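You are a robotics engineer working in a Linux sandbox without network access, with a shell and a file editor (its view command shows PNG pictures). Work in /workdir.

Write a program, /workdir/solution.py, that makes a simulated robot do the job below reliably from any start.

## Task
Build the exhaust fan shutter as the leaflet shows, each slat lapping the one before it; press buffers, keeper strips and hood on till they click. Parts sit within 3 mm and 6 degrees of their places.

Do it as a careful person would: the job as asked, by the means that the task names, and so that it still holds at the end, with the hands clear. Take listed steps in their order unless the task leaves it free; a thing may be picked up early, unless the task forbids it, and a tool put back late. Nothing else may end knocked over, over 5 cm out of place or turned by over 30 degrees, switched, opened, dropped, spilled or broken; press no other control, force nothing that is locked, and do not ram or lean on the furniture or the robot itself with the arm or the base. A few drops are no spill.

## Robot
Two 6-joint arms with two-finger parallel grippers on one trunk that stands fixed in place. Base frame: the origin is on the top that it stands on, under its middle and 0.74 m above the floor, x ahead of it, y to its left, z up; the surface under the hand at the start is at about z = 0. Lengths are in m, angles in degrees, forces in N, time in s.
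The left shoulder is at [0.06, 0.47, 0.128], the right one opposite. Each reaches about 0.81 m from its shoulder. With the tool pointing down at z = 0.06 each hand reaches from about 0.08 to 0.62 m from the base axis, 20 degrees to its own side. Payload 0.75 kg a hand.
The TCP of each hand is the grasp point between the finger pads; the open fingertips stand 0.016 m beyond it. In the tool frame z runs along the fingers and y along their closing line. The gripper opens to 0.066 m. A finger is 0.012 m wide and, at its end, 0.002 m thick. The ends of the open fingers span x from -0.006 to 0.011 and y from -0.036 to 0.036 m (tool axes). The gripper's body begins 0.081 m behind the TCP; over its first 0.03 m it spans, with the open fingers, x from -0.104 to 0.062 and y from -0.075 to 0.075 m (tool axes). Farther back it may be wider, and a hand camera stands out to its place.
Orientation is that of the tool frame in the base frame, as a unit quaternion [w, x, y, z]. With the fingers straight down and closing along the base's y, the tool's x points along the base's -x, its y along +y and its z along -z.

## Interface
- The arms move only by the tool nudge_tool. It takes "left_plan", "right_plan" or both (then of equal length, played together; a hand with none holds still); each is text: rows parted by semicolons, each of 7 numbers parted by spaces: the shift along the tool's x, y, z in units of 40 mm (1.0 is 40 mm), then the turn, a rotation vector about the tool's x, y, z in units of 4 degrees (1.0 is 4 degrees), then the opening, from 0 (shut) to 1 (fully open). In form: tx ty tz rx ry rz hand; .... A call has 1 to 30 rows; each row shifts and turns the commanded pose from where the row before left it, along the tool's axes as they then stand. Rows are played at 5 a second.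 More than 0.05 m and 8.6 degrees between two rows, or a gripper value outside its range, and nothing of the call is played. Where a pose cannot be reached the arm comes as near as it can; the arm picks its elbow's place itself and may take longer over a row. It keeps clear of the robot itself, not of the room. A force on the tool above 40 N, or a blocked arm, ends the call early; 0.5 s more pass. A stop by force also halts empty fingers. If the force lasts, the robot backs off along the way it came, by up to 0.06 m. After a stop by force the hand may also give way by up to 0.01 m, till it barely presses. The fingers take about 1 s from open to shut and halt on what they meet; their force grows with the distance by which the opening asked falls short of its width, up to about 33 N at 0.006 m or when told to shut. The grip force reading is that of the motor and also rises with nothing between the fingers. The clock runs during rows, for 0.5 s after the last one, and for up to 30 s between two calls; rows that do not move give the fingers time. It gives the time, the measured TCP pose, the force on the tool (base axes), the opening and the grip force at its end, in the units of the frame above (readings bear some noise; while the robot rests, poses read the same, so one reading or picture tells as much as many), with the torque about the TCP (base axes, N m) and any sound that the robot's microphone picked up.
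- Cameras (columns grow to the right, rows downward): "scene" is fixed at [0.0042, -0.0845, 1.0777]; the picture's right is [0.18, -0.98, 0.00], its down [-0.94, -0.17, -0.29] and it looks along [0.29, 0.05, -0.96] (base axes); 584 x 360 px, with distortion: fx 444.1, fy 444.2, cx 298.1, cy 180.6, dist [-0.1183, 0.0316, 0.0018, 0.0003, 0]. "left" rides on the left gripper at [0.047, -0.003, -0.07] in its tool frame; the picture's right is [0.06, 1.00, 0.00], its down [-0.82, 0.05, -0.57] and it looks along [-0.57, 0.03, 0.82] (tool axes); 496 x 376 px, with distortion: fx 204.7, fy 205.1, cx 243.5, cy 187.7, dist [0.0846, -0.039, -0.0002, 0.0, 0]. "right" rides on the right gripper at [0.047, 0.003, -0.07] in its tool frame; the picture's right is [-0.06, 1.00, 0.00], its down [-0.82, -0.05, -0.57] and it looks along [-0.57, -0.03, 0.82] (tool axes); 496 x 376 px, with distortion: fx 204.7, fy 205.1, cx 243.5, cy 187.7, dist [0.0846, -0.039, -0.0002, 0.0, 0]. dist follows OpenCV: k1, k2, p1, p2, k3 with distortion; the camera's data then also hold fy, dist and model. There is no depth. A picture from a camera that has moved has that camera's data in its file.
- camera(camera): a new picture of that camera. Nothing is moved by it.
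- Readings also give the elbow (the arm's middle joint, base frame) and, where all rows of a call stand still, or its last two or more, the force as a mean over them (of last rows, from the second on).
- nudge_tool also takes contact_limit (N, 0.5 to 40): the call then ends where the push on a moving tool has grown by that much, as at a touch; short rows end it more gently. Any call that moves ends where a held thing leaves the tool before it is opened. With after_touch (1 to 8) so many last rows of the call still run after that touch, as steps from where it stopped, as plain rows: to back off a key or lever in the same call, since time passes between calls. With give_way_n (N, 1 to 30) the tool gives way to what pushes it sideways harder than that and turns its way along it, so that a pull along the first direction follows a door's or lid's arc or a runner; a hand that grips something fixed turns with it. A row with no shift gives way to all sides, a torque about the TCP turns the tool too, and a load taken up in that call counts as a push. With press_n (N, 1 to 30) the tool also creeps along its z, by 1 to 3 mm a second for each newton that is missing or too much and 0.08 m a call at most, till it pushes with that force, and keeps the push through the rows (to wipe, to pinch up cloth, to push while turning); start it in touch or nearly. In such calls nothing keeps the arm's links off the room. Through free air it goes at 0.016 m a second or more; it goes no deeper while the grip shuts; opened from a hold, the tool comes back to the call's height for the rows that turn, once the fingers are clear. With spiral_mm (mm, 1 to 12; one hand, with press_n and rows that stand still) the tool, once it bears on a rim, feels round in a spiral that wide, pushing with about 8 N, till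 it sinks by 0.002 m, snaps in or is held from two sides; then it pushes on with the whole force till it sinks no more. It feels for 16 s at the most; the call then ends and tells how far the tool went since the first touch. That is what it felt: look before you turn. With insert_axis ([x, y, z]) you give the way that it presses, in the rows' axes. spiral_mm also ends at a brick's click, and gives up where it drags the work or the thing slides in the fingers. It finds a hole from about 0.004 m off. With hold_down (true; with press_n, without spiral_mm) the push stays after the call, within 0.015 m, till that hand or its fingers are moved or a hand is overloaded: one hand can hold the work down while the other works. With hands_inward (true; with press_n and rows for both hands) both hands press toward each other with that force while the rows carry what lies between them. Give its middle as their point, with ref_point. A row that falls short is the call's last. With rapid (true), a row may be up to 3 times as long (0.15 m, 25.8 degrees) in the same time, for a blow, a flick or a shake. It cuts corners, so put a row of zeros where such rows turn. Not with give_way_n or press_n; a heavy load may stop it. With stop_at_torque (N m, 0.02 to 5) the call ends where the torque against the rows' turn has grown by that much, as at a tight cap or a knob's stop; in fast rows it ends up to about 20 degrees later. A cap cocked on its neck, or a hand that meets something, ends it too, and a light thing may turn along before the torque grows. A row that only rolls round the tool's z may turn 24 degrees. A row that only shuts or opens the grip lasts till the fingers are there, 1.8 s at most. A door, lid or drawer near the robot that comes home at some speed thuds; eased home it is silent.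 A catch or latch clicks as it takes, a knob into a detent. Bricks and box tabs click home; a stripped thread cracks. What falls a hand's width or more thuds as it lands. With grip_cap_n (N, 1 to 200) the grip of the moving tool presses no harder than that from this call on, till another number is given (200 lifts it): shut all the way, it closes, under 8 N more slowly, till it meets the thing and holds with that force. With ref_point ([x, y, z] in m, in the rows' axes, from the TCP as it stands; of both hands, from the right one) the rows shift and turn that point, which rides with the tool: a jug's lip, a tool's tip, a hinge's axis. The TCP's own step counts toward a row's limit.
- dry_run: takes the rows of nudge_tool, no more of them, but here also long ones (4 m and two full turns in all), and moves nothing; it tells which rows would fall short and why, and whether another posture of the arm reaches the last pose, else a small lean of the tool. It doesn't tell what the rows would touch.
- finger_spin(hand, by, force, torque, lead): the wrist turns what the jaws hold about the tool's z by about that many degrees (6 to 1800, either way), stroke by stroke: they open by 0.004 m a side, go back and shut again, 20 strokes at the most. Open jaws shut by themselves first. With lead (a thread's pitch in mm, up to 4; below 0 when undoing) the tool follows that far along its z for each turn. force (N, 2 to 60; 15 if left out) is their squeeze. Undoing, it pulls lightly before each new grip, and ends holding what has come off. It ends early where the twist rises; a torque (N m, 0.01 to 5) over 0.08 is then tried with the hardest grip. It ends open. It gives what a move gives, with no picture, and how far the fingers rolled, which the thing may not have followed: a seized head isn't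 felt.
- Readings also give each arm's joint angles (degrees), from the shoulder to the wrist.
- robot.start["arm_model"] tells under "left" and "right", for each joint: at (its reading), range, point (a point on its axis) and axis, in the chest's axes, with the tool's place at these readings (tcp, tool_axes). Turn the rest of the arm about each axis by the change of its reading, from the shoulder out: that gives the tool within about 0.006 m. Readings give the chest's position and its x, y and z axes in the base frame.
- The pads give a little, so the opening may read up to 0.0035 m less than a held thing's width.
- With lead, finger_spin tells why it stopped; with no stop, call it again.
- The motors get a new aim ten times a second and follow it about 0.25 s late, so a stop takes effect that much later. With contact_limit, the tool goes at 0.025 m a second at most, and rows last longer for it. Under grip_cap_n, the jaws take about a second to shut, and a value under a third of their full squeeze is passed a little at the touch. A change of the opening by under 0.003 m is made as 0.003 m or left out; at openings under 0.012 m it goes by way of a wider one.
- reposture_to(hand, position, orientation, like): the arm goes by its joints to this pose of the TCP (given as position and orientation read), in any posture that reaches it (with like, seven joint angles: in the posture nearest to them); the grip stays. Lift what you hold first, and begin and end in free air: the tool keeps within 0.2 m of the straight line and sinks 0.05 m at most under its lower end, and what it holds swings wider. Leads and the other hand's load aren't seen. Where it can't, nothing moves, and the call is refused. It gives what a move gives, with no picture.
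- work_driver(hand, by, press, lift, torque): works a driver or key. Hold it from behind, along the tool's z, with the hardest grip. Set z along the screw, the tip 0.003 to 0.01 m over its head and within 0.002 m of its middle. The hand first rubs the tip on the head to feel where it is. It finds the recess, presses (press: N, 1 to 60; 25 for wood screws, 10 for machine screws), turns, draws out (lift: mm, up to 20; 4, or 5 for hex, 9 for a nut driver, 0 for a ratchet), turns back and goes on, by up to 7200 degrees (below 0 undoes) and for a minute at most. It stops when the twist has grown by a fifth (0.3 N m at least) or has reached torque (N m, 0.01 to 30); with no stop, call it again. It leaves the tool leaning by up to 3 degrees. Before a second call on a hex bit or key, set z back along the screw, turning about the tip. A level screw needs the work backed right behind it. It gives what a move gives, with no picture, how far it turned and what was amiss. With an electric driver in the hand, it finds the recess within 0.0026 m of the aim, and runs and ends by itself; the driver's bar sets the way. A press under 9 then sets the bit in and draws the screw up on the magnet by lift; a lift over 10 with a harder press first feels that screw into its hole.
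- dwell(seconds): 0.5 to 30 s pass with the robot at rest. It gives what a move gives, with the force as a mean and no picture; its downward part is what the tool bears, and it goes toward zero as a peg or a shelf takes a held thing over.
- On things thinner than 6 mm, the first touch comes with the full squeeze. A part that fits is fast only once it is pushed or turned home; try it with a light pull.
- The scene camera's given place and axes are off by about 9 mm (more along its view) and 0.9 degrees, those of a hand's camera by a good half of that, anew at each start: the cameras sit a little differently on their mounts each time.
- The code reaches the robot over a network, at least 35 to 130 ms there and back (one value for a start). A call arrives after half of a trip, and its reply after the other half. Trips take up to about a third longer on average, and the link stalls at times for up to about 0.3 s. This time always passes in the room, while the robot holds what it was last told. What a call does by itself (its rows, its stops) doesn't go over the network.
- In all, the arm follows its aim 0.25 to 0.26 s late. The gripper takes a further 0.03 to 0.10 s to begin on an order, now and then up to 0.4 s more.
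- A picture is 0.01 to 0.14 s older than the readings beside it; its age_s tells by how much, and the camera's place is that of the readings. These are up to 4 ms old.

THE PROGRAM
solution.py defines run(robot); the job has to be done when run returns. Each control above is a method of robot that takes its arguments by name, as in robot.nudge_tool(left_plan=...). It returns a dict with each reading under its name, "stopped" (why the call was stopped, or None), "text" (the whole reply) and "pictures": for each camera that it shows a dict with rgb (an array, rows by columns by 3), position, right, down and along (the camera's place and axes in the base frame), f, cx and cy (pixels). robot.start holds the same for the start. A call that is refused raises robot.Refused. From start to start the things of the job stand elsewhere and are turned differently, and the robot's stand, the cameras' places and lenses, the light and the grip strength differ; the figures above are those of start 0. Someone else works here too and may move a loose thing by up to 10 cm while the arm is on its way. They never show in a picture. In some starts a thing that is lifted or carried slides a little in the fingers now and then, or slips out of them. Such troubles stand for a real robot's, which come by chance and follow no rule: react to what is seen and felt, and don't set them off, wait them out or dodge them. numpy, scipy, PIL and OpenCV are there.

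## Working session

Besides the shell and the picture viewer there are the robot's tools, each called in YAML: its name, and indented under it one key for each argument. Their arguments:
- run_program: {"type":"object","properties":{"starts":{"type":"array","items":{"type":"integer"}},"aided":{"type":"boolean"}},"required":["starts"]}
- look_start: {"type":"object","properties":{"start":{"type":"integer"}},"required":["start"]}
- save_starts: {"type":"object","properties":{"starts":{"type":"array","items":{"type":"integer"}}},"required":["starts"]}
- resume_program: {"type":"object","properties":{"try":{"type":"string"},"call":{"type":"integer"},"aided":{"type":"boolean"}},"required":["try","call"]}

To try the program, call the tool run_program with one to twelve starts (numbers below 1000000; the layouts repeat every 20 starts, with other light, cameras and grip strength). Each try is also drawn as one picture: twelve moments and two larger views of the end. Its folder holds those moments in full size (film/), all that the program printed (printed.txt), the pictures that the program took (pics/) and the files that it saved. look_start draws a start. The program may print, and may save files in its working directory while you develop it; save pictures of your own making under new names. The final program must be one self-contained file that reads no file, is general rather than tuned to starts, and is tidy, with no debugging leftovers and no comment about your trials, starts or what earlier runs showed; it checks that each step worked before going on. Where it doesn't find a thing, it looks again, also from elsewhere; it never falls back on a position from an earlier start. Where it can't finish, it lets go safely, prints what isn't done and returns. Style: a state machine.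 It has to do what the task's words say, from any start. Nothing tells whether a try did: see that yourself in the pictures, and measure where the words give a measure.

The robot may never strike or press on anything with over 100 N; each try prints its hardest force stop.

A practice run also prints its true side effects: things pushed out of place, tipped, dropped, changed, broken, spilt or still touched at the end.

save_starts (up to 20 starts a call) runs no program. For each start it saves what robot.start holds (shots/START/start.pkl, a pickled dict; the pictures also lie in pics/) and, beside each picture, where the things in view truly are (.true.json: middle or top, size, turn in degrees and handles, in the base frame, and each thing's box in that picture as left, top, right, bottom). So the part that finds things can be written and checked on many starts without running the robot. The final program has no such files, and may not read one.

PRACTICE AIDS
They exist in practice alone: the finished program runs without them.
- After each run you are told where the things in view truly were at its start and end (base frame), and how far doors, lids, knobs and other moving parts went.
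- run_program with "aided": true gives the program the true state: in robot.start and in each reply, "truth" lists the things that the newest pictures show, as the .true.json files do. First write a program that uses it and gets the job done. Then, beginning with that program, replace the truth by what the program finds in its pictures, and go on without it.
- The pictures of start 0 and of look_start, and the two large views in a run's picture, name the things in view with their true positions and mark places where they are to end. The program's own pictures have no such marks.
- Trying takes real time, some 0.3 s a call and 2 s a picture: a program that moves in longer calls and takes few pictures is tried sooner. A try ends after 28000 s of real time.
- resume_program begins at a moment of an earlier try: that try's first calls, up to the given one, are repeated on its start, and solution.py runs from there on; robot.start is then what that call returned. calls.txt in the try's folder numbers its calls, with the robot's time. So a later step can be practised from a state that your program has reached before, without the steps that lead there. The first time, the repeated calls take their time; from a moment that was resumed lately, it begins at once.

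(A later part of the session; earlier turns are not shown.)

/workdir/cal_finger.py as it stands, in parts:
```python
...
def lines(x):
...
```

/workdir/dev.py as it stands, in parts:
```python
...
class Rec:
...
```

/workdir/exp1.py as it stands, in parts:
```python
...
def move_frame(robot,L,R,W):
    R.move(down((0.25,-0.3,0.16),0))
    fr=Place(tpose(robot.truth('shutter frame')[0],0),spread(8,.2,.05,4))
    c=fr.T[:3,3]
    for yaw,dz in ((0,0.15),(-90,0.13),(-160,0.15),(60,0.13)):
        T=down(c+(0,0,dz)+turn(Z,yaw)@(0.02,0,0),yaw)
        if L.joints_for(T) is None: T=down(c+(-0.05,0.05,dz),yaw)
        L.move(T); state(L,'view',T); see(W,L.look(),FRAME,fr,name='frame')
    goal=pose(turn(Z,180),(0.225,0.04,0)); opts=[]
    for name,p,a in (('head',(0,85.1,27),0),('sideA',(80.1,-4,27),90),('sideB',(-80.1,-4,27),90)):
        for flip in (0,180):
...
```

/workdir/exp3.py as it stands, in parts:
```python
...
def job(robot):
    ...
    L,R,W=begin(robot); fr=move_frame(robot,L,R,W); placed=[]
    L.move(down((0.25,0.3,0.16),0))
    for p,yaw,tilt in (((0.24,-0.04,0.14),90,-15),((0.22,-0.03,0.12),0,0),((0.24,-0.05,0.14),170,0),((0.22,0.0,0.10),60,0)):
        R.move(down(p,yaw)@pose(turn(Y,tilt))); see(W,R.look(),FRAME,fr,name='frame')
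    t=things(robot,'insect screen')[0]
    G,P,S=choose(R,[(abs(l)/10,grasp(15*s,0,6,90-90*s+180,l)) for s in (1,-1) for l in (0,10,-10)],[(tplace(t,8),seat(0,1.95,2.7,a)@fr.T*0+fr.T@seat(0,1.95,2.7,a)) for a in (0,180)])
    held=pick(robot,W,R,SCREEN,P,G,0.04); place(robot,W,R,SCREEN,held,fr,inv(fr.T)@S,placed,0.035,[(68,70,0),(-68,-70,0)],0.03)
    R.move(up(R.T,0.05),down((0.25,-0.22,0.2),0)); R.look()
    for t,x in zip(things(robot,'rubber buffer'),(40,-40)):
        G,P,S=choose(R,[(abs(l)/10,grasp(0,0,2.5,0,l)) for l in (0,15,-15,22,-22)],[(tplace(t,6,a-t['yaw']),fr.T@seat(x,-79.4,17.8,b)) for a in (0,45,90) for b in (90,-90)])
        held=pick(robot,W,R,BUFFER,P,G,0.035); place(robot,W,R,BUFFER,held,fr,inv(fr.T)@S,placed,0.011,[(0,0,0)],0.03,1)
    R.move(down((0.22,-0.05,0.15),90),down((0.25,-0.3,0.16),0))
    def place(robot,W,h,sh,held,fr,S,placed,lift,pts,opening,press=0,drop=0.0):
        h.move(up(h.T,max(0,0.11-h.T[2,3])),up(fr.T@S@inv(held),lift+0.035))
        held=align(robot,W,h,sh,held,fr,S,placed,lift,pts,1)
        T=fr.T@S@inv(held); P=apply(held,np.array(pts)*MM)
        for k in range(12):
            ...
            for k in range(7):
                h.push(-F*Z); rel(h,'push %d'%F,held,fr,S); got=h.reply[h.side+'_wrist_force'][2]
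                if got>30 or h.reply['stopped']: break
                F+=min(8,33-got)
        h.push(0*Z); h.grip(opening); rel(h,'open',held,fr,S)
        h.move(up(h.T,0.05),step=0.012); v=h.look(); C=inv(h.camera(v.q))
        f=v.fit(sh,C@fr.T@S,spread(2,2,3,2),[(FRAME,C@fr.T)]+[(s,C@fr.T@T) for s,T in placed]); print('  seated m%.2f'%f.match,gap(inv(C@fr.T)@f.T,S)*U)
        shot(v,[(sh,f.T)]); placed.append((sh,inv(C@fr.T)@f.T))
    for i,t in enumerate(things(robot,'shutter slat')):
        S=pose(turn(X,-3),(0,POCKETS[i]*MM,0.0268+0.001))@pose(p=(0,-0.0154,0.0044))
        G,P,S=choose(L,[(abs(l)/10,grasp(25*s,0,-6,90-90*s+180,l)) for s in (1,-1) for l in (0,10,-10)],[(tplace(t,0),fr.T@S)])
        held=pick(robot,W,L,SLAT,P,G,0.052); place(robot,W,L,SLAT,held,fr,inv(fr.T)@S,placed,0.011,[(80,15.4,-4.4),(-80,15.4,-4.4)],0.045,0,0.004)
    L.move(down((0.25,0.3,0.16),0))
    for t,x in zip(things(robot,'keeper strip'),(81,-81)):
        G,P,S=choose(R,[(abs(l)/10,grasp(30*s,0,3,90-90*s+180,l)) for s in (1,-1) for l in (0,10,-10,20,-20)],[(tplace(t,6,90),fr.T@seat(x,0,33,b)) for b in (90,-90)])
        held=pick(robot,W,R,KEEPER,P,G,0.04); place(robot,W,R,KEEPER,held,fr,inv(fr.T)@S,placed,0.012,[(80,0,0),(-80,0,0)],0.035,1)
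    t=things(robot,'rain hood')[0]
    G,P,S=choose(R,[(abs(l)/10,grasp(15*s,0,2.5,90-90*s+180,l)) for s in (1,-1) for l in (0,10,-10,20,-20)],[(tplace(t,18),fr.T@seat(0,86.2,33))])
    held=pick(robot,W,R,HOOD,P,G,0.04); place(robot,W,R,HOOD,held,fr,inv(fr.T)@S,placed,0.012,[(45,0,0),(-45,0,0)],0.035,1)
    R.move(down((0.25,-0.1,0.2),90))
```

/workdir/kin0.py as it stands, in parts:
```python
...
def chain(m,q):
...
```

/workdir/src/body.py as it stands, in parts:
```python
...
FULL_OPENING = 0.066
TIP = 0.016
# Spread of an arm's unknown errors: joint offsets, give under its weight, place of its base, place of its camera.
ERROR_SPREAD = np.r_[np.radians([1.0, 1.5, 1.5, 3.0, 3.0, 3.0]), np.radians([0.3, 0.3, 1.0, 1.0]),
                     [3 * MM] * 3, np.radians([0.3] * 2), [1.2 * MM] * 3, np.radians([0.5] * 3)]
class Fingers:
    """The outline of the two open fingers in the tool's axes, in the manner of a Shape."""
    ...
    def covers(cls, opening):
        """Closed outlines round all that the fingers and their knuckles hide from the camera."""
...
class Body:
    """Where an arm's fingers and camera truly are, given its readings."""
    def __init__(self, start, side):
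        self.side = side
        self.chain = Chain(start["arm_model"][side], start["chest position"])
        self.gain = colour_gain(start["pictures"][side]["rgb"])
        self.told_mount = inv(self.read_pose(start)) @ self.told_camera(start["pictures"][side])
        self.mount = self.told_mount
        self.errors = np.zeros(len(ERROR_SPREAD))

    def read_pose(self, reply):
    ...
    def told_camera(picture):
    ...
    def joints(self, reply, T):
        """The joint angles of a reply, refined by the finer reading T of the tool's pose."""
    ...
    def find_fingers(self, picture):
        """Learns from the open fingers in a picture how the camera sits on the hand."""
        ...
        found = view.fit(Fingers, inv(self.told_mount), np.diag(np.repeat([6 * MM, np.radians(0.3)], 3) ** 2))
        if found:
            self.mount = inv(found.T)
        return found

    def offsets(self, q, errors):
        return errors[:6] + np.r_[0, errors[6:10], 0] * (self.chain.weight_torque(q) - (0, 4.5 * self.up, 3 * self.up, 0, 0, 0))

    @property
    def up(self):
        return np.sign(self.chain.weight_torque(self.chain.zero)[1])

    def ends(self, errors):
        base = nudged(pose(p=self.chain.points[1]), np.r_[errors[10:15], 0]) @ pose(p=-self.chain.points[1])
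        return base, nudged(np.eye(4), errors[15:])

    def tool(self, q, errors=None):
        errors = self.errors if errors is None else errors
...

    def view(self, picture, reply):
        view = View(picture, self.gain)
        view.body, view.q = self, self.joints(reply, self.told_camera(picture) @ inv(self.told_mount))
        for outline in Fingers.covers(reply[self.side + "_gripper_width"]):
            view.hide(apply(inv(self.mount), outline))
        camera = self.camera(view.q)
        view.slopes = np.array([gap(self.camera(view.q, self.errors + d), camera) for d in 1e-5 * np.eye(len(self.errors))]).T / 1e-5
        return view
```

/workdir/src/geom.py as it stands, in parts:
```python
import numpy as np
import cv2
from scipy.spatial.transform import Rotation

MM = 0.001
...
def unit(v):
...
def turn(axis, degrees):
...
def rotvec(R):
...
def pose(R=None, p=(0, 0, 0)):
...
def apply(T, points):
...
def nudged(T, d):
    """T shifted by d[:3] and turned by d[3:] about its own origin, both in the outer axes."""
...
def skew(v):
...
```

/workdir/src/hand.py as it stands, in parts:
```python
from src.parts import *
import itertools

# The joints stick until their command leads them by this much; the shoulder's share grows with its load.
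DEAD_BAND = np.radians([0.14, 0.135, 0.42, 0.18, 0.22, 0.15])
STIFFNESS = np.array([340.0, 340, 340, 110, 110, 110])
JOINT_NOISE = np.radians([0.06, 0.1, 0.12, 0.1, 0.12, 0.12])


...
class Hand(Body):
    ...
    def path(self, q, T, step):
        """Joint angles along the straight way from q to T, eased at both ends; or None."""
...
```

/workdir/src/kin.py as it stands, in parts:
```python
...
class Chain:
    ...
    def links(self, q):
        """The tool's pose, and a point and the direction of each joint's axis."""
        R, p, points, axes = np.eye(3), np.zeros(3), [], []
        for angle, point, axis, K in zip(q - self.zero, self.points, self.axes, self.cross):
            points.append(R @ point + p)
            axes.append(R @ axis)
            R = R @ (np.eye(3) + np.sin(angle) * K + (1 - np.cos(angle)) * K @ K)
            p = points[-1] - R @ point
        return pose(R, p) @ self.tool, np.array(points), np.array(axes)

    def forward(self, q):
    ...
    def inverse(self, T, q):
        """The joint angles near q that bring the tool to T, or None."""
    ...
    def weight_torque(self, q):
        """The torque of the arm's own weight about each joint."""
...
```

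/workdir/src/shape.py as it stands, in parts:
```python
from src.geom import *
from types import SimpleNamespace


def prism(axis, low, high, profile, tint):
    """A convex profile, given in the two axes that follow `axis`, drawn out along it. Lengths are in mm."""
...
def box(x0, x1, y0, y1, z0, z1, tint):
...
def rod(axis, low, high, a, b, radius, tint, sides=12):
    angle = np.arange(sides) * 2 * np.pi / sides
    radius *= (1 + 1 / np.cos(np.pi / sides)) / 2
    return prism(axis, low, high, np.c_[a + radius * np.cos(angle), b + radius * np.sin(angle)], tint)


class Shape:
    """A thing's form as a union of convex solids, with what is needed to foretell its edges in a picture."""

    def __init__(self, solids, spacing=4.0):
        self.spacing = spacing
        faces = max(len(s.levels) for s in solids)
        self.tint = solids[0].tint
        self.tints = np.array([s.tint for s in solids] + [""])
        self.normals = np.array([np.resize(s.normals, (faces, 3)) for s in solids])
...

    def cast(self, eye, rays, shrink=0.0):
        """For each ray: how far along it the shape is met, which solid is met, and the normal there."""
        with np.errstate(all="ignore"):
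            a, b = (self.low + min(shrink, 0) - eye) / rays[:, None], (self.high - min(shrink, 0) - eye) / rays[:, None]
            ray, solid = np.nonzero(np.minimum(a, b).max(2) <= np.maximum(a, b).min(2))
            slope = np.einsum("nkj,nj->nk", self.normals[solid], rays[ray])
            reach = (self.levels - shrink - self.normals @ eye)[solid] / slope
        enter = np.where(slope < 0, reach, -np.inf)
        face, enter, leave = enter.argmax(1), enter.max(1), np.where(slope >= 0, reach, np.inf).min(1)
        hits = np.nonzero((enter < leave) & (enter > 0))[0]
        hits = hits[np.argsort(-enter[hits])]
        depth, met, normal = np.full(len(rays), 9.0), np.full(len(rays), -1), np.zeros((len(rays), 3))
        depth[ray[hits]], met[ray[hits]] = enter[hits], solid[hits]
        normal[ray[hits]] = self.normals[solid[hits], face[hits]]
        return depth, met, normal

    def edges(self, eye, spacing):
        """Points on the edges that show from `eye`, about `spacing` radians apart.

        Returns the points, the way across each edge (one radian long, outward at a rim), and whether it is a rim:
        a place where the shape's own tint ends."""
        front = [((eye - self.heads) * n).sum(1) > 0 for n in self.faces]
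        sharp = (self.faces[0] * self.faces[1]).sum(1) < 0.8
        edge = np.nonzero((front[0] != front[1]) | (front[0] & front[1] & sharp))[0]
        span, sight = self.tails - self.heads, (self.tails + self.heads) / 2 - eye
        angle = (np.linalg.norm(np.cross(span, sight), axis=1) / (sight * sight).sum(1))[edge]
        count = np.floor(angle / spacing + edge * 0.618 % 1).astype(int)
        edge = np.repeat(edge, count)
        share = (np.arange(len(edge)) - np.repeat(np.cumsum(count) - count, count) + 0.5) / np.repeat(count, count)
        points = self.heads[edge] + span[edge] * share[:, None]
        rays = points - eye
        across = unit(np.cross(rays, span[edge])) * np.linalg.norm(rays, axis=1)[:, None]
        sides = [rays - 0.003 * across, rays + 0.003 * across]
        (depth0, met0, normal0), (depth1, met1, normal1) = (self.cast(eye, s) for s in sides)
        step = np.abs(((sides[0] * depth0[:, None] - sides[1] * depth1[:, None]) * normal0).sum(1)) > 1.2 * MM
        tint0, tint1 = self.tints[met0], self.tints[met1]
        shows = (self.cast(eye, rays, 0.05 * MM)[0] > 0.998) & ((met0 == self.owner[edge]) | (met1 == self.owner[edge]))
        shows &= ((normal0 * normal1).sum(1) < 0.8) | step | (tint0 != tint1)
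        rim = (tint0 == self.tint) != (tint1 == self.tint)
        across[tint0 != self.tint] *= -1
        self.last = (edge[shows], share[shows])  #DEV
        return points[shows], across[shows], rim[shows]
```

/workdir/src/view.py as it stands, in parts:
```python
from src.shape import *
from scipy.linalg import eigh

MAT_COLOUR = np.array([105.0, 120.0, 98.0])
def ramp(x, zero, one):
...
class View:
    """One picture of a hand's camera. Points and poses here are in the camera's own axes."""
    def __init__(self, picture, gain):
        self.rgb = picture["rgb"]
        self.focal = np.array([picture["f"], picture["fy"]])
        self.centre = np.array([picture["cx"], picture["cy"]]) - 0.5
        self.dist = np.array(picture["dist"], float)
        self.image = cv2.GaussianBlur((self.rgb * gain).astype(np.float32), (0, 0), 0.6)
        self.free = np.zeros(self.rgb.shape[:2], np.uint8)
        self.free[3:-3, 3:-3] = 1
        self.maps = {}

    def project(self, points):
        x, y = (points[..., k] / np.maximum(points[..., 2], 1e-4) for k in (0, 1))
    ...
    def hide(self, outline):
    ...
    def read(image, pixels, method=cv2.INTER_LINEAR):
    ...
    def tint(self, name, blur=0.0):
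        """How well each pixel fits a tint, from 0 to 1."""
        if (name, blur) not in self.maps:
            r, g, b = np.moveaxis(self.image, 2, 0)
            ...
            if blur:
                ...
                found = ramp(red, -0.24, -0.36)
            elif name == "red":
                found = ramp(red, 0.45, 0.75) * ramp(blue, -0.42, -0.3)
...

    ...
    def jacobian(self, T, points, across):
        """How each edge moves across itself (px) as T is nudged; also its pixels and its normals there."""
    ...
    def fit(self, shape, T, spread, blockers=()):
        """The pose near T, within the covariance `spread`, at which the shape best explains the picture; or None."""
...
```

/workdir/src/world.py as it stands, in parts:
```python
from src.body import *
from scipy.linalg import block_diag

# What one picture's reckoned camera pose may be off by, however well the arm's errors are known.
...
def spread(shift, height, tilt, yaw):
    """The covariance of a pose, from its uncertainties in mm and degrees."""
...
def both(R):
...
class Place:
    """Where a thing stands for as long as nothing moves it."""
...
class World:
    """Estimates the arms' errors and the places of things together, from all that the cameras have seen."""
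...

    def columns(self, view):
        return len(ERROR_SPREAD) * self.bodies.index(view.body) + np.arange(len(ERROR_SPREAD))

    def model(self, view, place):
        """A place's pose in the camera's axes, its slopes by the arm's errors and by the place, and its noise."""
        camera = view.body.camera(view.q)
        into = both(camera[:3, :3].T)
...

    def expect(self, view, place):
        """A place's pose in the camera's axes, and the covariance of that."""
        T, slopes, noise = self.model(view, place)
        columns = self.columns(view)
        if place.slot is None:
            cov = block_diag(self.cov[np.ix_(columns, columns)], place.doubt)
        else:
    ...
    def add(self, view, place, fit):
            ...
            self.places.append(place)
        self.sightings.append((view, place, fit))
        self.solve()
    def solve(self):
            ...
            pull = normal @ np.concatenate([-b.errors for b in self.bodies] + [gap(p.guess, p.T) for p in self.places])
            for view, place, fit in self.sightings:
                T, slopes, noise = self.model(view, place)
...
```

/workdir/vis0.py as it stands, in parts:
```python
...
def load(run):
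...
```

```bash
cd /workdir && mkdir -p old && cp -r src old/src0 && mv an_*.py cal_finger.py cal_frame2.py cal_frame3.py cal_parts.py kin0.py t_*.py mont.py sheet.py crop.py fT*.pkl pT.pkl fing.pkl old/ 2>/dev/null
cat > src/parts.py <<'E'
from src.world import *

# The parts, in mm. Each has x along its length and z up; the frame has y from the sill to the head.
POCKETS = -46.3 + 28.1 * np.arange(5)
WALL_TOP = 34
BOARD_TOP = 9 * MM


def frame_solids():
    solids = [box(-70.1, 70.1, -96, -70.2, 1.5, 19, "pale"), box(-70.1, 70.1, 74.1, 96, 1.5, WALL_TOP, "pale")]
    for s in (-1, 1):
        solids += [box(82.2 * s, 90.1 * s, -96, 96, 1.5, WALL_TOP, "pale"), box(90.1 * s, 106 * s, -96, 96, 1.5, 3.9, "pale"),
                   box(70.1 * s, 82.2 * s, -96, 96, 1.5, 25.7, "pale"), box(63.4 * s, 70.1 * s, -70.2, 74.1, 1.5, 3.6, "pale")]
        starts = [[(y + 4.9, WALL_TOP), (y + 3, 29.7), (y + 3, 25.7)] for y in np.r_[-99, POCKETS]]
        ends = [[(y - 3, 25.7), (y - 3, 29.7), (y - 4.9, WALL_TOP)] for y in POCKETS] + [[(96, 25.7), (96, WALL_TOP)]]
        solids += [prism(0, 70.1 * s, 82.2 * s, a + b, "pale") for a, b in zip(starts, ends)]
        solids += [rod(2, WALL_TOP, 43.2, x * s, y, 2.65, "pale") for x, y in ((81, -80.1), (81, 80.1), (45, 86.1))]
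        solids += [rod(2, 19, 26.3, 40 * s, -79.3, 2.3, "pale")] + [rod(2, 3.9, 4, 98.1 * s, y, 2.8, "black") for y in (-80, 80)]
    return solids


def rectangle(y0, y1, z0, z1):
    return [(y0, z0), (y1, z0), (y1, z1), (y0, z1)]


def placed(x, y, z, R=None):
    return pose(R, np.array([x, y, z]) * MM)


def handle(profile, offsets, clear, at=np.eye(4)):
    """Where a part can be gripped: its cross-section there, how far along x, and how far the fingertips stay off its foot."""
    return SimpleNamespace(section=np.array([(x, y, z) for x in (-6, 6) for y, z in profile]) * MM, offsets=offsets, clear=clear, at=at)


class Kind:
    """A kind of part.

    rests: the ways in which it can lie, each with how unusual that is; twins: turns that change nothing about it;
    ends: its points that have to meet the frame; entry: the height over its seat, in mm, at which they first can;
    pegs: the places on its top that are pressed; wobble: by how many degrees it may lie off a rest (roll, pitch)."""

    def __init__(self, name, solids, spacing, handles, rests, twins, wobble, ends, entry=0, pegs=()):
        self.name, self.solids, self.shape, self.handles = name, solids, Shape(solids, spacing), handles
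        self.rests, self.twins, self.wobble = rests, [pose(R) for R in twins], wobble
        self.ends, self.entry, self.pegs = np.array(ends) * MM, entry * MM, np.array(pegs) * MM
        low, high = self.shape.corners.min(0), self.shape.corners.max(0)
        self.middle, self.size = (low + high) / 2, high - low
        self.corners = np.array(list(itertools.product(*zip(low, high))))


def rolls(*ways):
    return [(turn(Z, yaw) @ turn(X, roll), odd) for roll, odd in ways for yaw in (0, 180)]


SAME = [np.eye(3)]
HALF_TURN = [np.eye(3), turn(Z, 180)]
FRAME = Kind(
    "frame", frame_solids(), 4.0,
    handles=[handle(rectangle(74.1, 96, 0, WALL_TOP), [0], 11)]
    + [handle(rectangle(70.1, 90.1, 0, WALL_TOP), [0], 11, pose(turn(Z, yaw))) for yaw in (-90, 90)],
    rests=[(turn(Z, yaw), 0) for yaw in (0, 90, 180, 270)], twins=SAME, wobble=(1.5, 1.5), ends=[(0, 90, 0), (0, -90, 0)])
SCREEN = Kind(
    "insect screen",
    [box(61 * s, 68.6 * s, -70.7, 70.7, 0, 4, "green") for s in (-1, 1)] + [box(-61, 61, 63 * s, 70.7 * s, 0, 4, "green") for s in (-1, 1)]
    + [box(-61, 61, -5.85, 5.85, 3.5, 16, "green"), box(-61, 61, -63, 63, 3, 3.5, "mesh")], 4.0,
    handles=[handle(rectangle(-6, 6, 4, 16), [-12, 12], 2.5)],
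    rests=[(turn(Z, yaw), 0) for yaw in (0, 90)], twins=HALF_TURN, wobble=(4, 4), ends=[(68, 70, 0), (-68, -70, 0)], entry=30)
BUFFER = Kind(
    "buffer", [rod(2, 0, 12, 0, 0, 6, "red", 16)], 1.5,
    handles=[handle(rectangle(-6, 6, 0, 12), [0], 2.5)],
    rests=[(np.eye(3), 0)] + [(turn(Z, yaw) @ turn(Y, 90), 0.1) for yaw in range(0, 180, 45)],
    twins=[turn(Z, yaw) for yaw in range(0, 360, 30)], wobble=(3, 3), ends=[(0, 0, 0)], entry=7.5, pegs=[(0, 0, 12)])
SLAT = Kind(
    "slat", [box(-68.7, 68.7, -18.4, 15.8, -3.1, -1.3, "pale"), box(-68.7, 68.7, -18.4, -16.9, -1.3, 7, "pale"),
             rod(0, -68.7, 68.7, 15.4, -4.3, 2.95, "pale")] + [rod(0, 68.7 * s, 80.5 * s, 15.4, -4.3, 2.25, "black") for s in (-1, 1)], 3.0,
    handles=[handle([(-18.4, -3.1), (15.4, -7.3), (18.4, -4.3), (-18.4, 7)], [-25, 25], 2.2)],
    rests=rolls((0, 0), (165, 0.3)), twins=SAME, wobble=(6, 4), ends=[(80, 15.4, -4.3), (-80, 15.4, -4.3)], entry=9)
KEEPER = Kind(
    "keeper strip", [box(-88, 88, -8.95, 8.95, 0, 12, "dark")] + [rod(2, 12, 12.1, 80.2 * s, 0, 3.6, "black") for s in (-1, 1)], 3.0,
    handles=[handle(rectangle(-9, 9, 0, 12), [-28, 28], 3)],
    rests=[(np.eye(3), 0)] + rolls((90, 0.2)), twins=HALF_TURN, wobble=(7, 5), ends=[(80, 0, 0), (-80, 0, 0)], entry=9,
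    pegs=[(72, 0, 12), (-72, 0, 12)])
HOOD = Kind(
    "hood", [box(-69, 69, -9, 9, 0, 9.8, "pale"), box(-69, 69, 5.75, 8.9, 9.8, 22.9, "pale"),
             prism(0, -69, 69, [(8.9, 22.9), (1.4, 36), (-1.75, 36), (5.75, 22.9)], "pale")]
    + [rod(2, 9.8, 9.9, 45 * s, 0, 3.45, "black") for s in (-1, 1)], 3.0,
    handles=[handle([(-9, 0), (9, 0), (8.9, 22.9), (1.4, 36), (-1.75, 36), (-9, 9.8)], [-12, 12], 2.5)],
    rests=rolls((0, 0), (-90, 0), (-120, 0), (105, 0)), twins=SAME, wobble=(7, 4), ends=[(45, 0, 0), (-45, 0, 0)], entry=9,
    pegs=[(45, 0, 36), (-45, 0, 36)])


def slat_pose(pocket, height, roll):
    return placed(0, pocket, height, turn(X, -roll)) @ placed(0, -15.4, 4.3)


def seat(kind, T, release=None):
    """A part's place in the frame's axes, and the pose at which the fingers let go of it."""
    return SimpleNamespace(kind=kind, T=T, release=T if release is None else release)


# In the leaflet's order.
SEATS = ([seat(SCREEN, placed(0, 1.95, 3.8))] + [seat(BUFFER, placed(x, -79.3, 19)) for x in (40, -40)]
         + [seat(SLAT, slat_pose(y, 28, 4), slat_pose(y, 30.5, 6)) for y in POCKETS]
         + [seat(KEEPER, placed(x, 0, WALL_TOP, turn(Z, 90))) for x in (81, -81)] + [seat(HOOD, placed(0, 86.1, WALL_TOP))])
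E
python3 - <<'E'
s=open('/workdir/src/geom.py').read()
s=s.replace("import numpy as np\nimport cv2\n","import itertools\nfrom types import SimpleNamespace\n\nimport cv2\nimport numpy as np\nfrom scipy.linalg import block_diag, eigh\n")
s+='''

def raised(T, height):
    return pose(p=(0, 0, height)) @ T


def angle(a, b):
    """The angle between two directions, in degrees."""
    return np.degrees(np.arccos(np.clip(unit(a) @ unit(b), -1, 1)))


def heading(T):
    """The direction of a pose's x axis seen from above, in degrees."""
    return np.degrees(np.arctan2(T[1, 0], T[0, 0]))


def wrap(degrees):
    return (degrees + 180) % 360 - 180
'''
open('/workdir/src/geom.py','w').write(s)
for f,l in (('shape','from types import SimpleNamespace\n'),('view','from scipy.linalg import eigh\n'),('world','from scipy.linalg import block_diag\n'),('hand','import itertools\n')):
    s=open('/workdir/src/%s.py'%f).read().replace(l,''); open('/workdir/src/%s.py'%f,'w').write(s)
s=open('/workdir/src/shape.py').read()
s=s.replace("    angle = np.arange(sides) * 2 * np.pi / sides","    around = np.arange(sides) * 2 * np.pi / sides").replace("np.cos(angle), b + radius * np.sin(angle)","np.cos(around), b + radius * np.sin(around)")
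s=s.replace("        angle = (np.linalg.norm(np.cross(span","        length = (np.linalg.norm(np.cross(span").replace("np.floor(angle / spacing","np.floor(length / spacing")
s=s.replace('''class Shape:''','''def moved(solid, T):
    corners, normals = apply(T, solid.corners), solid.normals @ T[:3, :3].T
    return SimpleNamespace(corners=corners, normals=normals, levels=(corners @ normals.T).max(0), edges=solid.edges, tint=solid.tint)


class Shape:''')
s=s.replace('''    def cast(self''','''    def clearance(self, points):
        """Roughly how far outside the shape each point lies; below zero inside it."""
        near = np.all((self.low < points.max(0) + 0.01) & (self.high > points.min(0) - 0.01), 1)
        if not near.any():
            return np.full(len(points), 0.01)
        return (self.normals[near] @ points.T - self.levels[near, :, None]).max(1).min(0)

    def cast(self''')
open('/workdir/src/shape.py','w').write(s)
s=open('/workdir/src/kin.py').read()
s=s.replace("for angle, point, axis, K in","for turned, point, axis, K in").replace("np.sin(angle) * K + (1 - np.cos(angle))","np.sin(turned) * K + (1 - np.cos(turned))")
open('/workdir/src/kin.py','w').write(s)
E
python3 - <<'E'
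import pickle,numpy as np,sys
sys.path.insert(0,'/workdir')
from src.parts import *
st=pickle.load(open('/workdir/shots/7/start.pkl','rb'))
for s in ('left','right'):
    b=Body(st,s); print(b.chain.weight_torque(b.chain.zero),b.up,b.chain.axes.round(2),np.degrees(b.chain.range),np.degrees(b.chain.zero),b.chain.points.round(3))
E
```

```text
[ 0.00000000e+00  5.91853878e+00  3.23892114e+00 -1.49556920e-05
 -1.07810663e-02  8.45933229e-06] 1.0 [[ 0.    0.   -1.  ]
 [ 0.79  0.61  0.  ]
 [ 0.79  0.61  0.  ]
 [-0.61  0.79 -0.09]
 [ 0.79  0.61  0.  ]
 [ 0.01 -0.01  1.  ]] [[-175.  175.]
 [-104.   70.]
 [   2.  178.]
 [-175.  175.]
 [-105.  126.]
 [-175.  175.]] [52.44 18.52 66.51  0.   96.   52.02] [[0.06  0.47  0.08 ]
 [0.06  0.47  0.128]
 [0.152 0.35  0.394]
 [0.274 0.192 0.411]
 [0.335 0.113 0.42 ]
 [0.334 0.114 0.315]]
[ 0.00000000e+00  5.22566478e+00  3.25039435e+00 -5.28405511e-04
 -1.00949151e-02  5.29793137e-06] 1.0 [[ 0.    0.    1.  ]
 [-0.66  0.75  0.  ]
 [-0.66  0.75  0.  ]
 [ 0.75  0.66  0.03]
 [-0.66  0.75  0.  ]
 [-0.01 -0.01 -1.  ]] [[-175.  175.]
 [-104.   70.]
 [   2.  178.]
 [-175.  175.]
 [-105.  126.]
 [-175.  175.]] [4.150e+01 1.022e+01 7.830e+01 4.000e-02 9.241e+01 4.122e+01] [[ 0.06  -0.47   0.08 ]
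 [ 0.06  -0.47   0.128]
 [ 0.144 -0.396  0.413]
 [ 0.293 -0.263  0.418]
 [ 0.368 -0.197  0.42 ]
 [ 0.367 -0.198  0.316]]
```

```bash
cd /workdir && python3 - <<'E'
s=open('src/body.py').read()
s=s.replace("(0, 4.5 * self.up, 3 * self.up, 0, 0, 0))","USUAL_LOAD)")
a=s.index("    @property\n    def up"); b=s.index("    def ends(")
s=s[:a]+s[b:]
s=s.replace("TIP = 0.016\n","TIP = 0.016\nUSUAL_LOAD = np.array([0, 4.5, 3, 0, 0, 0])\n")
a=s.index("    def view(self")
s=s[:a]+'''    def view(self, picture, reply):
        """A picture as a View, with the stance of the arm that took it."""
        view = View(picture, self.gain)
        for outline in Fingers.covers(reply[self.side + "_gripper_width"]):
            view.hide(apply(inv(self.mount), outline))
        q = self.joints(reply, self.told_camera(picture) @ inv(self.told_mount))
        camera = self.camera(q)
        slopes = np.array([gap(self.camera(q, self.errors + d), camera) for d in 1e-5 * np.eye(len(self.errors))]).T / 1e-5
        view.stance = SimpleNamespace(body=self, q=q, slopes=slopes)
        return view
'''
open('src/body.py','w').write(s)
s=open('src/view.py').read()
s=s.replace('''        self.maps = {}

''','''        self.maps, self.stance = {}, None

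    @property
    def camera(self):
        """The camera's pose in the base frame, as well as it is known by now."""
        return self.stance.body.camera(self.stance.q)

''',1)
s=s.replace('''            elif name == "red":''','''            elif name == "mat":
                found = ramp(red, -0.03, -0.07) * ramp(red, -0.32, -0.26) * ramp(g, 30, 45)
            elif name == "red":''')
open('src/view.py','w').write(s)
s=open('src/world.py').read()
s=s.replace("def columns(self, view):","def columns(self, stance):").replace("self.bodies.index(view.body)","self.bodies.index(stance.body)")
s=s.replace("def model(self, view, place)","def model(self, stance, place)").replace("view.body.camera(view.q)","stance.body.camera(stance.q)").replace("view.slopes","stance.slopes")
s=s.replace('''        T, slopes, noise = self.model(view, place)
        columns = self.columns(view)
''','''        T, slopes, noise = self.model(view.stance, place)
        columns = self.columns(view.stance)
''').replace("append((view, place, fit))","append((view.stance, place, fit))").replace("for view, place, fit in","for stance, place, fit in").replace("self.model(view, place)","self.model(stance, place)").replace("self.columns(view)","self.columns(stance)")
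open('src/world.py','w').write(s)
E
cat > src/hand.py <<'E'
from src.parts import *

# The joints stick until their command leads them by this much; the shoulder's share grows with its load.
DEAD_BAND = np.radians([0.14, 0.135, 0.42, 0.18, 0.22, 0.15])
STIFFNESS = np.array([340.0, 340, 340, 110, 110, 110])
JOINT_NOISE = np.radians([0.06, 0.1, 0.12, 0.1, 0.12, 0.12])
WAIST_LIMIT = np.radians(75)
FINGERTIPS = np.array([[0.004, 0, TIP]])


class Trouble(Exception):
    """A step did not go as it should."""


def finger_points(opening):
    """Points on the fingers, in the tool's axes."""
    rings = [(16, (-1, 4, 9), (0, 2.3)), (11, (-2.8, 10), (0.5, 4.3)), (6, (-4.5, 11), (1, 6.3)), (-4, (-8, 13), (2, 10.4)),
             (-14, (-12, 15), (3, 14.4)), (-35, (-20, 21), (23,))]
    return np.array([(x, side * (y + opening / 2 / MM), z) for z, xs, ys in rings for x in xs for y in ys for side in (-1, 1)]) * MM


# Points on the gripper's body and its camera, in the tool's axes.
BODY_POINTS = np.array([(x, y, z) for x in (-104, -20, 62) for y in (-75, 0, 75) for z in (-81, -130)]
                       + [(66, y, -62) for y in (-22, 22)] + [(x, y, -52) for x in (-28, 32) for y in (-55, 55)]) * MM


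class Hand(Body):
    """One arm: moves its fingers to true poses, in spite of the friction in its joints."""

    def __init__(self, robot, side):
        super().__init__(robot.start, side)
        self.robot, self.reply = robot, robot.start
        self.q = self.joints(self.reply, self.read_pose(self.reply))
        self.command, self.band = self.q.copy(), DEAD_BAND.copy()
        self.opening = FULL_OPENING
        self.clicks = 0

    @property
    def T(self):
        return self.tool(self.q)

    @property
    def width(self):
        return self.reply[self.side + "_gripper_width"]

    @property
    def force(self):
        return np.array(self.reply[self.side + "_wrist_force"])

    @property
    def shoulder(self):
        return self.chain.points[1]

    def look(self):
        return self.view(self.robot.camera(camera=self.side)["pictures"][self.side], self.reply)

    def joints_for(self, T, near=None):
        """The readings at which the fingers are truly at T, or None if that is not well within reach."""
        base, hand = self.ends(self.errors)
        goal = inv(base) @ T @ inv(hand)
        wrist = goal[:3, 3] - 0.2 * goal[:3, 2] - self.shoulder
        if np.linalg.norm(wrist) > 0.594 or np.linalg.norm(wrist[:2]) < 0.1:
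            return None
        q = near
        if near is None:
            q, home = self.chain.zero.copy(), self.chain.points[4] - self.shoulder
            q[0] += (np.arctan2(wrist[1], wrist[0]) - np.arctan2(home[1], home[0])) * self.chain.axes[0, 2]
            now, _, axes = self.chain.links(q)
            q[5] += rotvec(goal[:3, :3] @ now[:3, :3].T) @ axes[5]
        q = self.chain.inverse(goal, q)
        if q is None:
            return None
        q = q - self.offsets(q, self.errors)
        if near is None:
            q[5] = (q[5] + np.pi) % (2 * np.pi) - np.pi
        low, high = self.chain.range.T
        return q if np.all((q > low + 0.04) & (q < high - 0.04)) and abs(q[0]) < WAIST_LIMIT else None

    def strain(self, *poses):
        """How awkward some poses are for the arm: 0 if all are easy, infinite if one is out of reach."""
        worst = 0
        for T in poses:
            q = self.joints_for(T)
            if q is None:
                return np.inf
            degrees = np.abs(np.degrees(q))
            worst = max(worst, ramp(degrees[0], 68, 75) + ramp(degrees[2], 40, 10) + ramp(degrees[4], 35, 15) + ramp(degrees[5], 150, 173))
        return worst

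    def path(self, q, T, step):
        """Joint angles along the straight way from q to T, eased at both ends."""
        end = self.joints_for(T)
        if end is None:
            raise Trouble("a pose is out of reach")
        start = self.tool(q)
        count = max(np.linalg.norm(T[:3, 3] - start[:3, 3]) / step, np.abs(end - q).max() / np.radians(9) * min(2, 0.035 / step))
        count = int(count * 1.15) + 2
        pace = np.minimum(np.minimum(np.arange(count) + 1, count - np.arange(count)), 3)
        way, near = [], q
        for share in np.cumsum(pace) / pace.sum():
            blend = q + (end - q) * share
            near = self.joints_for(pose(self.tool(blend)[:3, :3], start[:3, 3] + (T[:3, 3] - start[:3, 3]) * share), near)
            way.append(blend if near is None else near)
            near = way[-1]
        return way

    def bands(self, q):
        load = abs(self.chain.weight_torque(q)[1])
        return self.band * (1, max(load, 2), 1, 1, 1, 1)

    def play(self, commands, **options):
        """Sends joint commands as rows."""
        rows, aim = [], self.chain.forward(self.command)
        for command in commands:
            whole = gap(self.chain.forward(command), aim)
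            count = int(max(np.linalg.norm(whole[:3]) / 0.048, np.linalg.norm(whole[3:]) / np.radians(8.4))) + 1
            for _ in range(count):
                local = both(aim[:3, :3].T) @ whole / count
                rows.append(np.r_[local[:3] / 0.04, np.degrees(local[3:]) / 4, self.opening / FULL_OPENING])
                aim = nudged(aim, whole / count)
        self.command = commands[-1]
        for first in range(0, len(rows), 30):
            plan = "; ".join(" ".join(f"{value:.6f}" for value in row) for row in rows[first:first + 30])
            self.reply = self.robot.nudge_tool(**{self.side + "_plan": plan}, **options)
            self.q = self.joints(self.reply, self.read_pose(self.reply))
            self.clicks += sum(line.count("snap") + line.count("click") for line in self.reply["text"].splitlines() if "heard" in line)
            if self.reply["stopped"] or "out of reach" in self.reply["text"]:
                self.command = self.q.copy()
                raise Trouble(f"the {self.side} arm was stopped: {self.reply['stopped'] or 'out of reach'}")

    def follow(self, way, free=True, **options):
        """Leads the joints along a way. In free air, what they then lag by corrects the model of their friction."""
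        commands, command, reached, sense = [], self.command, self.q, np.zeros(6)
        before, slack = self.q, self.command - self.q
        for q in way:
            moves = np.abs(q - reached) > np.radians(0.04)
            sense = np.where(moves, np.sign(q - reached), sense)
            command, reached = np.where(moves, q + sense * self.bands(q), command), np.where(moves, q, reached)
            commands.append(command)
        self.play(commands, **options)
        if free:
            short = (reached - self.q) * sense
            stuck = (sense != 0) & (np.abs(self.q - before) < np.radians(0.04))
            self.command = self.command - sense * np.where(stuck, short + np.radians(0.03), 0.7 * short)
            reverse = (slack * sense < -0.5 * self.bands(self.q)) & (np.abs(way[-1] - before).max() < np.radians(4))
            self.band = np.clip(self.band * (1 + 0.15 * reverse * short / self.bands(self.q)), 0.6 * DEAD_BAND, 1.5 * DEAD_BAND)

    def move(self, *poses, step=0.035, **options):
        way = []
        for T in poses:
            way += self.path(way[-1] if way else self.q, T, step)
        self.follow(way, **options)

    def settle(self, T, points, tolerance, tries=8):
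        """Creeps to T until some points of the tool are within (level, upright) mm of where T puts them."""
        scale = np.tile(1 / (np.array(tolerance)[[0, 0, 1]] * MM), len(points))
        for _ in range(tries):
            now = self.T
            miss = (apply(T, points) - apply(now, points)).ravel() * scale
            lean = gap(T, now)[3:] / np.radians(1.5)
            if np.abs(miss).max() < 1 and np.abs(lean).max() < 1:
                return True
            J = self.chain.jacobian(self.q)
            J = np.vstack([np.vstack([J[:3] - skew(p) @ J[3:] for p in points @ now[:3, :3].T]) * scale[:, None], J[3:] / np.radians(1.5)])
            miss, best = np.r_[miss, lean], None
            lead = (self.command - self.q) / self.bands(self.q)
            for chosen in itertools.product((0, 1), repeat=6):
                chosen = np.array(chosen, bool)
                step = np.linalg.solve((J * chosen).T @ (J * chosen) + np.eye(6) * 1e3, (J * chosen).T @ miss)
                noise = JOINT_NOISE * chosen * (1.5 - 0.5 * np.clip(lead * np.sign(step), -1, 1))
                cost = ((J @ step - miss) ** 2).sum() + 0.3 * ((J * noise) ** 2).sum()
                if np.abs(step).max() > np.radians(0.05) and (best is None or cost < best[0]):
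                    best = cost, step
            if best is None:
                break
            self.follow([self.q + best[1]] * 2)
        return False

    def lower(self, T, points, level, stride=3 * MM, way=-Z):
        """Creeps along `way` to T, holding some points of the tool on their lines. Returns by how much it was kept short."""
        free = self.force @ -way
        short, stalls = (apply(T, points) - apply(self.T, points)).mean(0) @ way, 0
        for _ in range(int(short / stride) + 6):
            if short < 0.7 * MM:
                break
            self.settle(nudged(T, np.r_[-way * max(0, short - stride), 0, 0, 0]), points, (level, 0.6), 1)
            before, short = short, (apply(T, points) - apply(self.T, points)).mean(0) @ way
            stalls = stalls + 1 if before - short < 0.3 * min(before, stride) else 0
            print(f"      lower {short * 1e3:.1f} {gap(self.T, T)[:3] * 1e3} F {self.force}")  #DEV
            if self.force @ -way - free > (9, 5, 2, -9)[stalls]:
                break
        return short

    def push(self, force, rows=4):
        """Bears with a force (base axes) on what the tool touches."""
        goal = self.q + self.chain.jacobian(self.q)[:3].T @ force / STIFFNESS
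        self.play([self.command + (goal - self.command) * min(1, (k + 1) / (rows - 1)) for k in range(rows)])

    def grip(self, opening, **options):
        self.opening = float(np.clip(opening, 0, FULL_OPENING))
        self.play([self.command] * 3, **options)
E
cat > gather.py <<'E'
from dev import *
def down(p,yaw,tilt=0): return pose(turn(Z,yaw)@DOWN@turn(Y,tilt),p)
def job(robot):
    L,R=Hand(robot,'left'),Hand(robot,'right'); W=World([L,R]); out=[]
    for h in (L,R): h.find_fingers(robot.start['pictures'][h.side])
    T0=robot.start['truth']; leaf=[t for t in T0 if t['name']=='leaflet'][0]['centre']
    def clear(T):
        P=apply(T,np.vstack([BODY_POINTS,finger_points(0.066)]))
        return not np.any((np.abs(P[:,1]-leaf[1])<0.24)&(P[:,0]>leaf[0]-0.125+0.4*P[:,2]))
    def snap(h,tag,t=None):
        v=h.look(); out.append((tag,v,t,robot.log[-1][2]['truth'])); return v
    def vantage(h,p,yaw,dist,tilts=(0,-15,15)):
        best=None
        for dy in (0,20,-20,40,-40,70,-70,110,-110,180):
            for tilt in tilts:
              for out_ in (0,15,30):
                a=unit(np.cross((p-h.shoulder)*(1,1,0),Z))
                Rm=turn(a,out_)@turn(Z,yaw+dy)@DOWN@turn(Y,tilt)
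                T=pose(Rm,p-Rm@(turn(Y,-19)@Z*dist+h.mount[:3,3]))
                c=abs(dy)/40+abs(tilt-tilts[0])/20+out_/15
                if (best is None or c<best[0]) and clear(T) and h.strain(T)<1.2: best=c,T
        return best[1] if best else None
    def go(h,T):
        if T is None: return False
        hub=lambda T: pose(T[:3,:3],(min(T[0,3],0.34) if abs(T[1,3]-leaf[1])<0.36 else T[0,3],T[1,3],max(T[2,3],0.11)))
        try: h.move(*[hub(P) for P in (h.T,T) if np.linalg.norm(hub(P)-P)>1e-3 and h.joints_for(hub(P)) is not None],T)
        except Trouble as e: print(e); return False
        return True
    things=[]
    def known(name):
        o=[]
        for n,k,r in robot.log[::-1]:
            for t in r.get('truth') or []:
                if t['name']==name and all(np.linalg.norm(np.subtract(t['centre'],u['centre']))>0.01 for u in o): o.append(t)
        return o
    R.move(down((0.24,-0.34,0.17),0)); L.move(down((0.24,0.34,0.17),0))
    fr=None
    for h,s in ((L,1),(R,-1)):
        for x in (0.19,0.33):
            if go(h,down((x,0.10*s,0.25),0)): snap(h,'centre')
        t=known('shutter frame')[0]; c=np.array(t['centre'])
        if fr is None or np.linalg.norm(fr.T[:2,3]-c[:2])>0.01: fr=Place(pose(turn(Z,t['yaw']),(c[0],c[1],0)),spread(3,.2,.05,2))
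        for yaw,d,tilt in ((0,0.24,0),(-90*s,0.2,0),(90*s,0.22,10),(-150*s,0.2,-10)):
            if go(h,vantage(h,c,yaw,d,(tilt,0,15,-15))):
                v=snap(h,'frame',t); T,cov=W.expect(v,fr); f=v.fit(FRAME.shape,T,cov*2)
                if f and f.match>0.7 and f.weakest>0.5: W.add(v,fr,f)
                print(h.side,'frame',f and round(f.match,2),end='; ')
        for x in (0.15,0.28,0.42):
            if go(h,down((x,0.29*s,0.25),0)): snap(h,'survey')
        ts=known('shutter slat') if s>0 else sum([known(n) for n in('insect screen','rubber buffer','keeper strip','rain hood')],[])
        if s>0: ts=sorted(ts,key=lambda t:-t['tilt'])[:2]
        for t in ts:
            for yaw,d in ((0,0.19),(-90*s,0.16),(150*s,0.16))[:2+(t['name'] in('rubber buffer','rain hood'))]:
                if t['name']=='rubber buffer': d-=0.03
                if t['name']=='insect screen': d+=0.03
                if go(h,vantage(h,np.array(t['centre']),yaw,d)): snap(h,t['name'],t)
        go(h,down((0.24,0.34*s,0.17),0))
    for h in (L,R): h.robot=None; h.reply=None
    for o in out: o[1].maps={}; o[1].image=None
    pickle.dump((W,out,T0),open('views.pkl','wb'))
E
cat > solution.py <<'E'
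import sys; sys.path.insert(0,'/workdir')
import gather as E
def run(robot):
    E.job(E.Rec(robot))
E
```

```text
(no output)
```

run_program:
  starts: [0,3]
  aided: true

```text
start 0: the program ran to its end; ended at 183 s after 84 calls; force stops 0; side effects: none; picture: runs/017_start0/film.png
truly, at the start (base frame, m): shutter frame middle [0.337, 0.089, 0.022], turned -85.0 degrees; shutter slat middle [0.242, 0.31, 0.024], turned -90.0 degrees; shutter slat middle [0.306, 0.31, 0.024], turned -90.0 degrees; shutter slat middle [0.37, 0.31, 0.024], turned -90.0 degrees; shutter slat middle [0.434, 0.31, 0.024], turned -90.0 degrees; shutter slat middle [0.498, 0.31, 0.024], turned -90.0 degrees; insect screen middle [0.327, -0.14, 0.024], turned -61.0 degrees; rubber buffer middle [0.462, -0.103, 0.015], turned -167.0 degrees; rubber buffer middle [0.285, -0.37, 0.006], turned -96.0 degrees; keeper strip middle [0.325, -0.267, 0.015], turned -90.0 degrees; keeper strip middle [0.327, -0.415, 0.011], turned -178.0 degrees; rain hood middle [0.472, -0.314, 0.016], turned -78.0 degrees; trim board middle [0.35, -0.205, 0.008], turned -90.0 degrees; slat board middle [0.37, 0.31, 0.011], turned -90.0 degrees; brown plug middle [0.525, -0.218, 0.006], turned 0.0 degrees; leaflet middle [0.635, 0.075, 0.133], turned -90.0 degrees
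truly, at the end (base frame, m): shutter frame middle [0.337, 0.089, 0.022], turned -85.0 degrees; shutter slat middle [0.242, 0.31, 0.024], turned -90.0 degrees; shutter slat middle [0.306, 0.31, 0.024], turned -90.0 degrees; shutter slat middle [0.37, 0.31, 0.024], turned -90.0 degrees; shutter slat middle [0.434, 0.31, 0.024], turned -90.0 degrees; shutter slat middle [0.498, 0.31, 0.024], turned -90.0 degrees; insect screen middle [0.327, -0.14, 0.024], turned -61.0 degrees; rubber buffer middle [0.462, -0.103, 0.015], turned -167.0 degrees; rubber buffer middle [0.285, -0.37, 0.006], turned -96.0 degrees; keeper strip middle [0.325, -0.267, 0.015], turned -90.0 degrees; keeper strip middle [0.327, -0.415, 0.011], turned -178.0 degrees; rain hood middle [0.472, -0.314, 0.016], turned -78.0 degrees; slat board middle [0.37, 0.31, 0.011], turned -90.0 degrees; trim board middle [0.35, -0.205, 0.008], turned -90.0 degrees; brown lead middle [0.525, -0.345, 0.003]; brown plug middle [0.525, -0.218, 0.006], turned 0.0 degrees
left frame 0.93; left frame 0.88; left frame 0.9; left frame 0.94; right frame 0.87; right frame 0.87; right frame 0.85; right frame 0.89;

start 3: the program ran to its end; ended at 181 s after 83 calls; force stops 0; side effects: none; picture: runs/017_start3/film.png
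truly, at the start (base frame, m): shutter frame middle [0.257, 0.071, 0.022], turned 22.0 degrees; shutter slat middle [0.207, 0.293, 0.017], turned -124.0 degrees; shutter slat middle [0.305, 0.31, 0.024], turned -90.0 degrees; shutter slat middle [0.369, 0.31, 0.024], turned -90.0 degrees; shutter slat middle [0.433, 0.31, 0.024], turned -90.0 degrees; shutter slat middle [0.497, 0.31, 0.024], turned -90.0 degrees; insect screen middle [0.377, -0.162, 0.024], turned -91.0 degrees; rubber buffer middle [0.275, -0.125, 0.015], turned 150.0 degrees; rubber buffer middle [0.403, -0.326, 0.015], turned -80.0 degrees; keeper strip middle [0.335, -0.273, 0.015], turned -91.0 degrees; keeper strip middle [0.335, -0.414, 0.011], turned 16.0 degrees; rain hood middle [0.535, -0.197, 0.017], turned 178.0 degrees; slat board middle [0.37, 0.31, 0.011], turned -90.0 degrees; trim board middle [0.361, -0.211, 0.008], turned -91.0 degrees; leaflet middle [0.635, 0.075, 0.133], turned -90.0 degrees; brown plug middle [0.525, -0.218, 0.006], turned 0.0 degrees
truly, at the end (base frame, m): shutter frame middle [0.257, 0.071, 0.022], turned 22.0 degrees; shutter slat middle [0.207, 0.293, 0.017], turned -124.0 degrees; shutter slat middle [0.305, 0.31, 0.024], turned -90.0 degrees; shutter slat middle [0.369, 0.31, 0.024], turned -90.0 degrees; shutter slat middle [0.433, 0.31, 0.024], turned -90.0 degrees; shutter slat middle [0.497, 0.31, 0.024], turned -90.0 degrees; insect screen middle [0.377, -0.162, 0.024], turned -91.0 degrees; rubber buffer middle [0.275, -0.125, 0.015], turned 150.0 degrees; rubber buffer middle [0.403, -0.326, 0.015], turned -80.0 degrees; keeper strip middle [0.335, -0.273, 0.015], turned -91.0 degrees; keeper strip middle [0.335, -0.414, 0.011], turned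 16.0 degrees; rain hood middle [0.535, -0.197, 0.017], turned 178.0 degrees; slat board middle [0.37, 0.31, 0.011], turned -90.0 degrees; trim board middle [0.361, -0.211, 0.008], turned -91.0 degrees; brown lead middle [0.525, -0.345, 0.003]; brown plug middle [0.525, -0.218, 0.006], turned 0.0 degrees
left frame 0.92; left frame 0.93; left frame 0.87; left frame 0.9; right frame 0.93; right frame 0.92; right frame 0.92; right frame 0.92;
```

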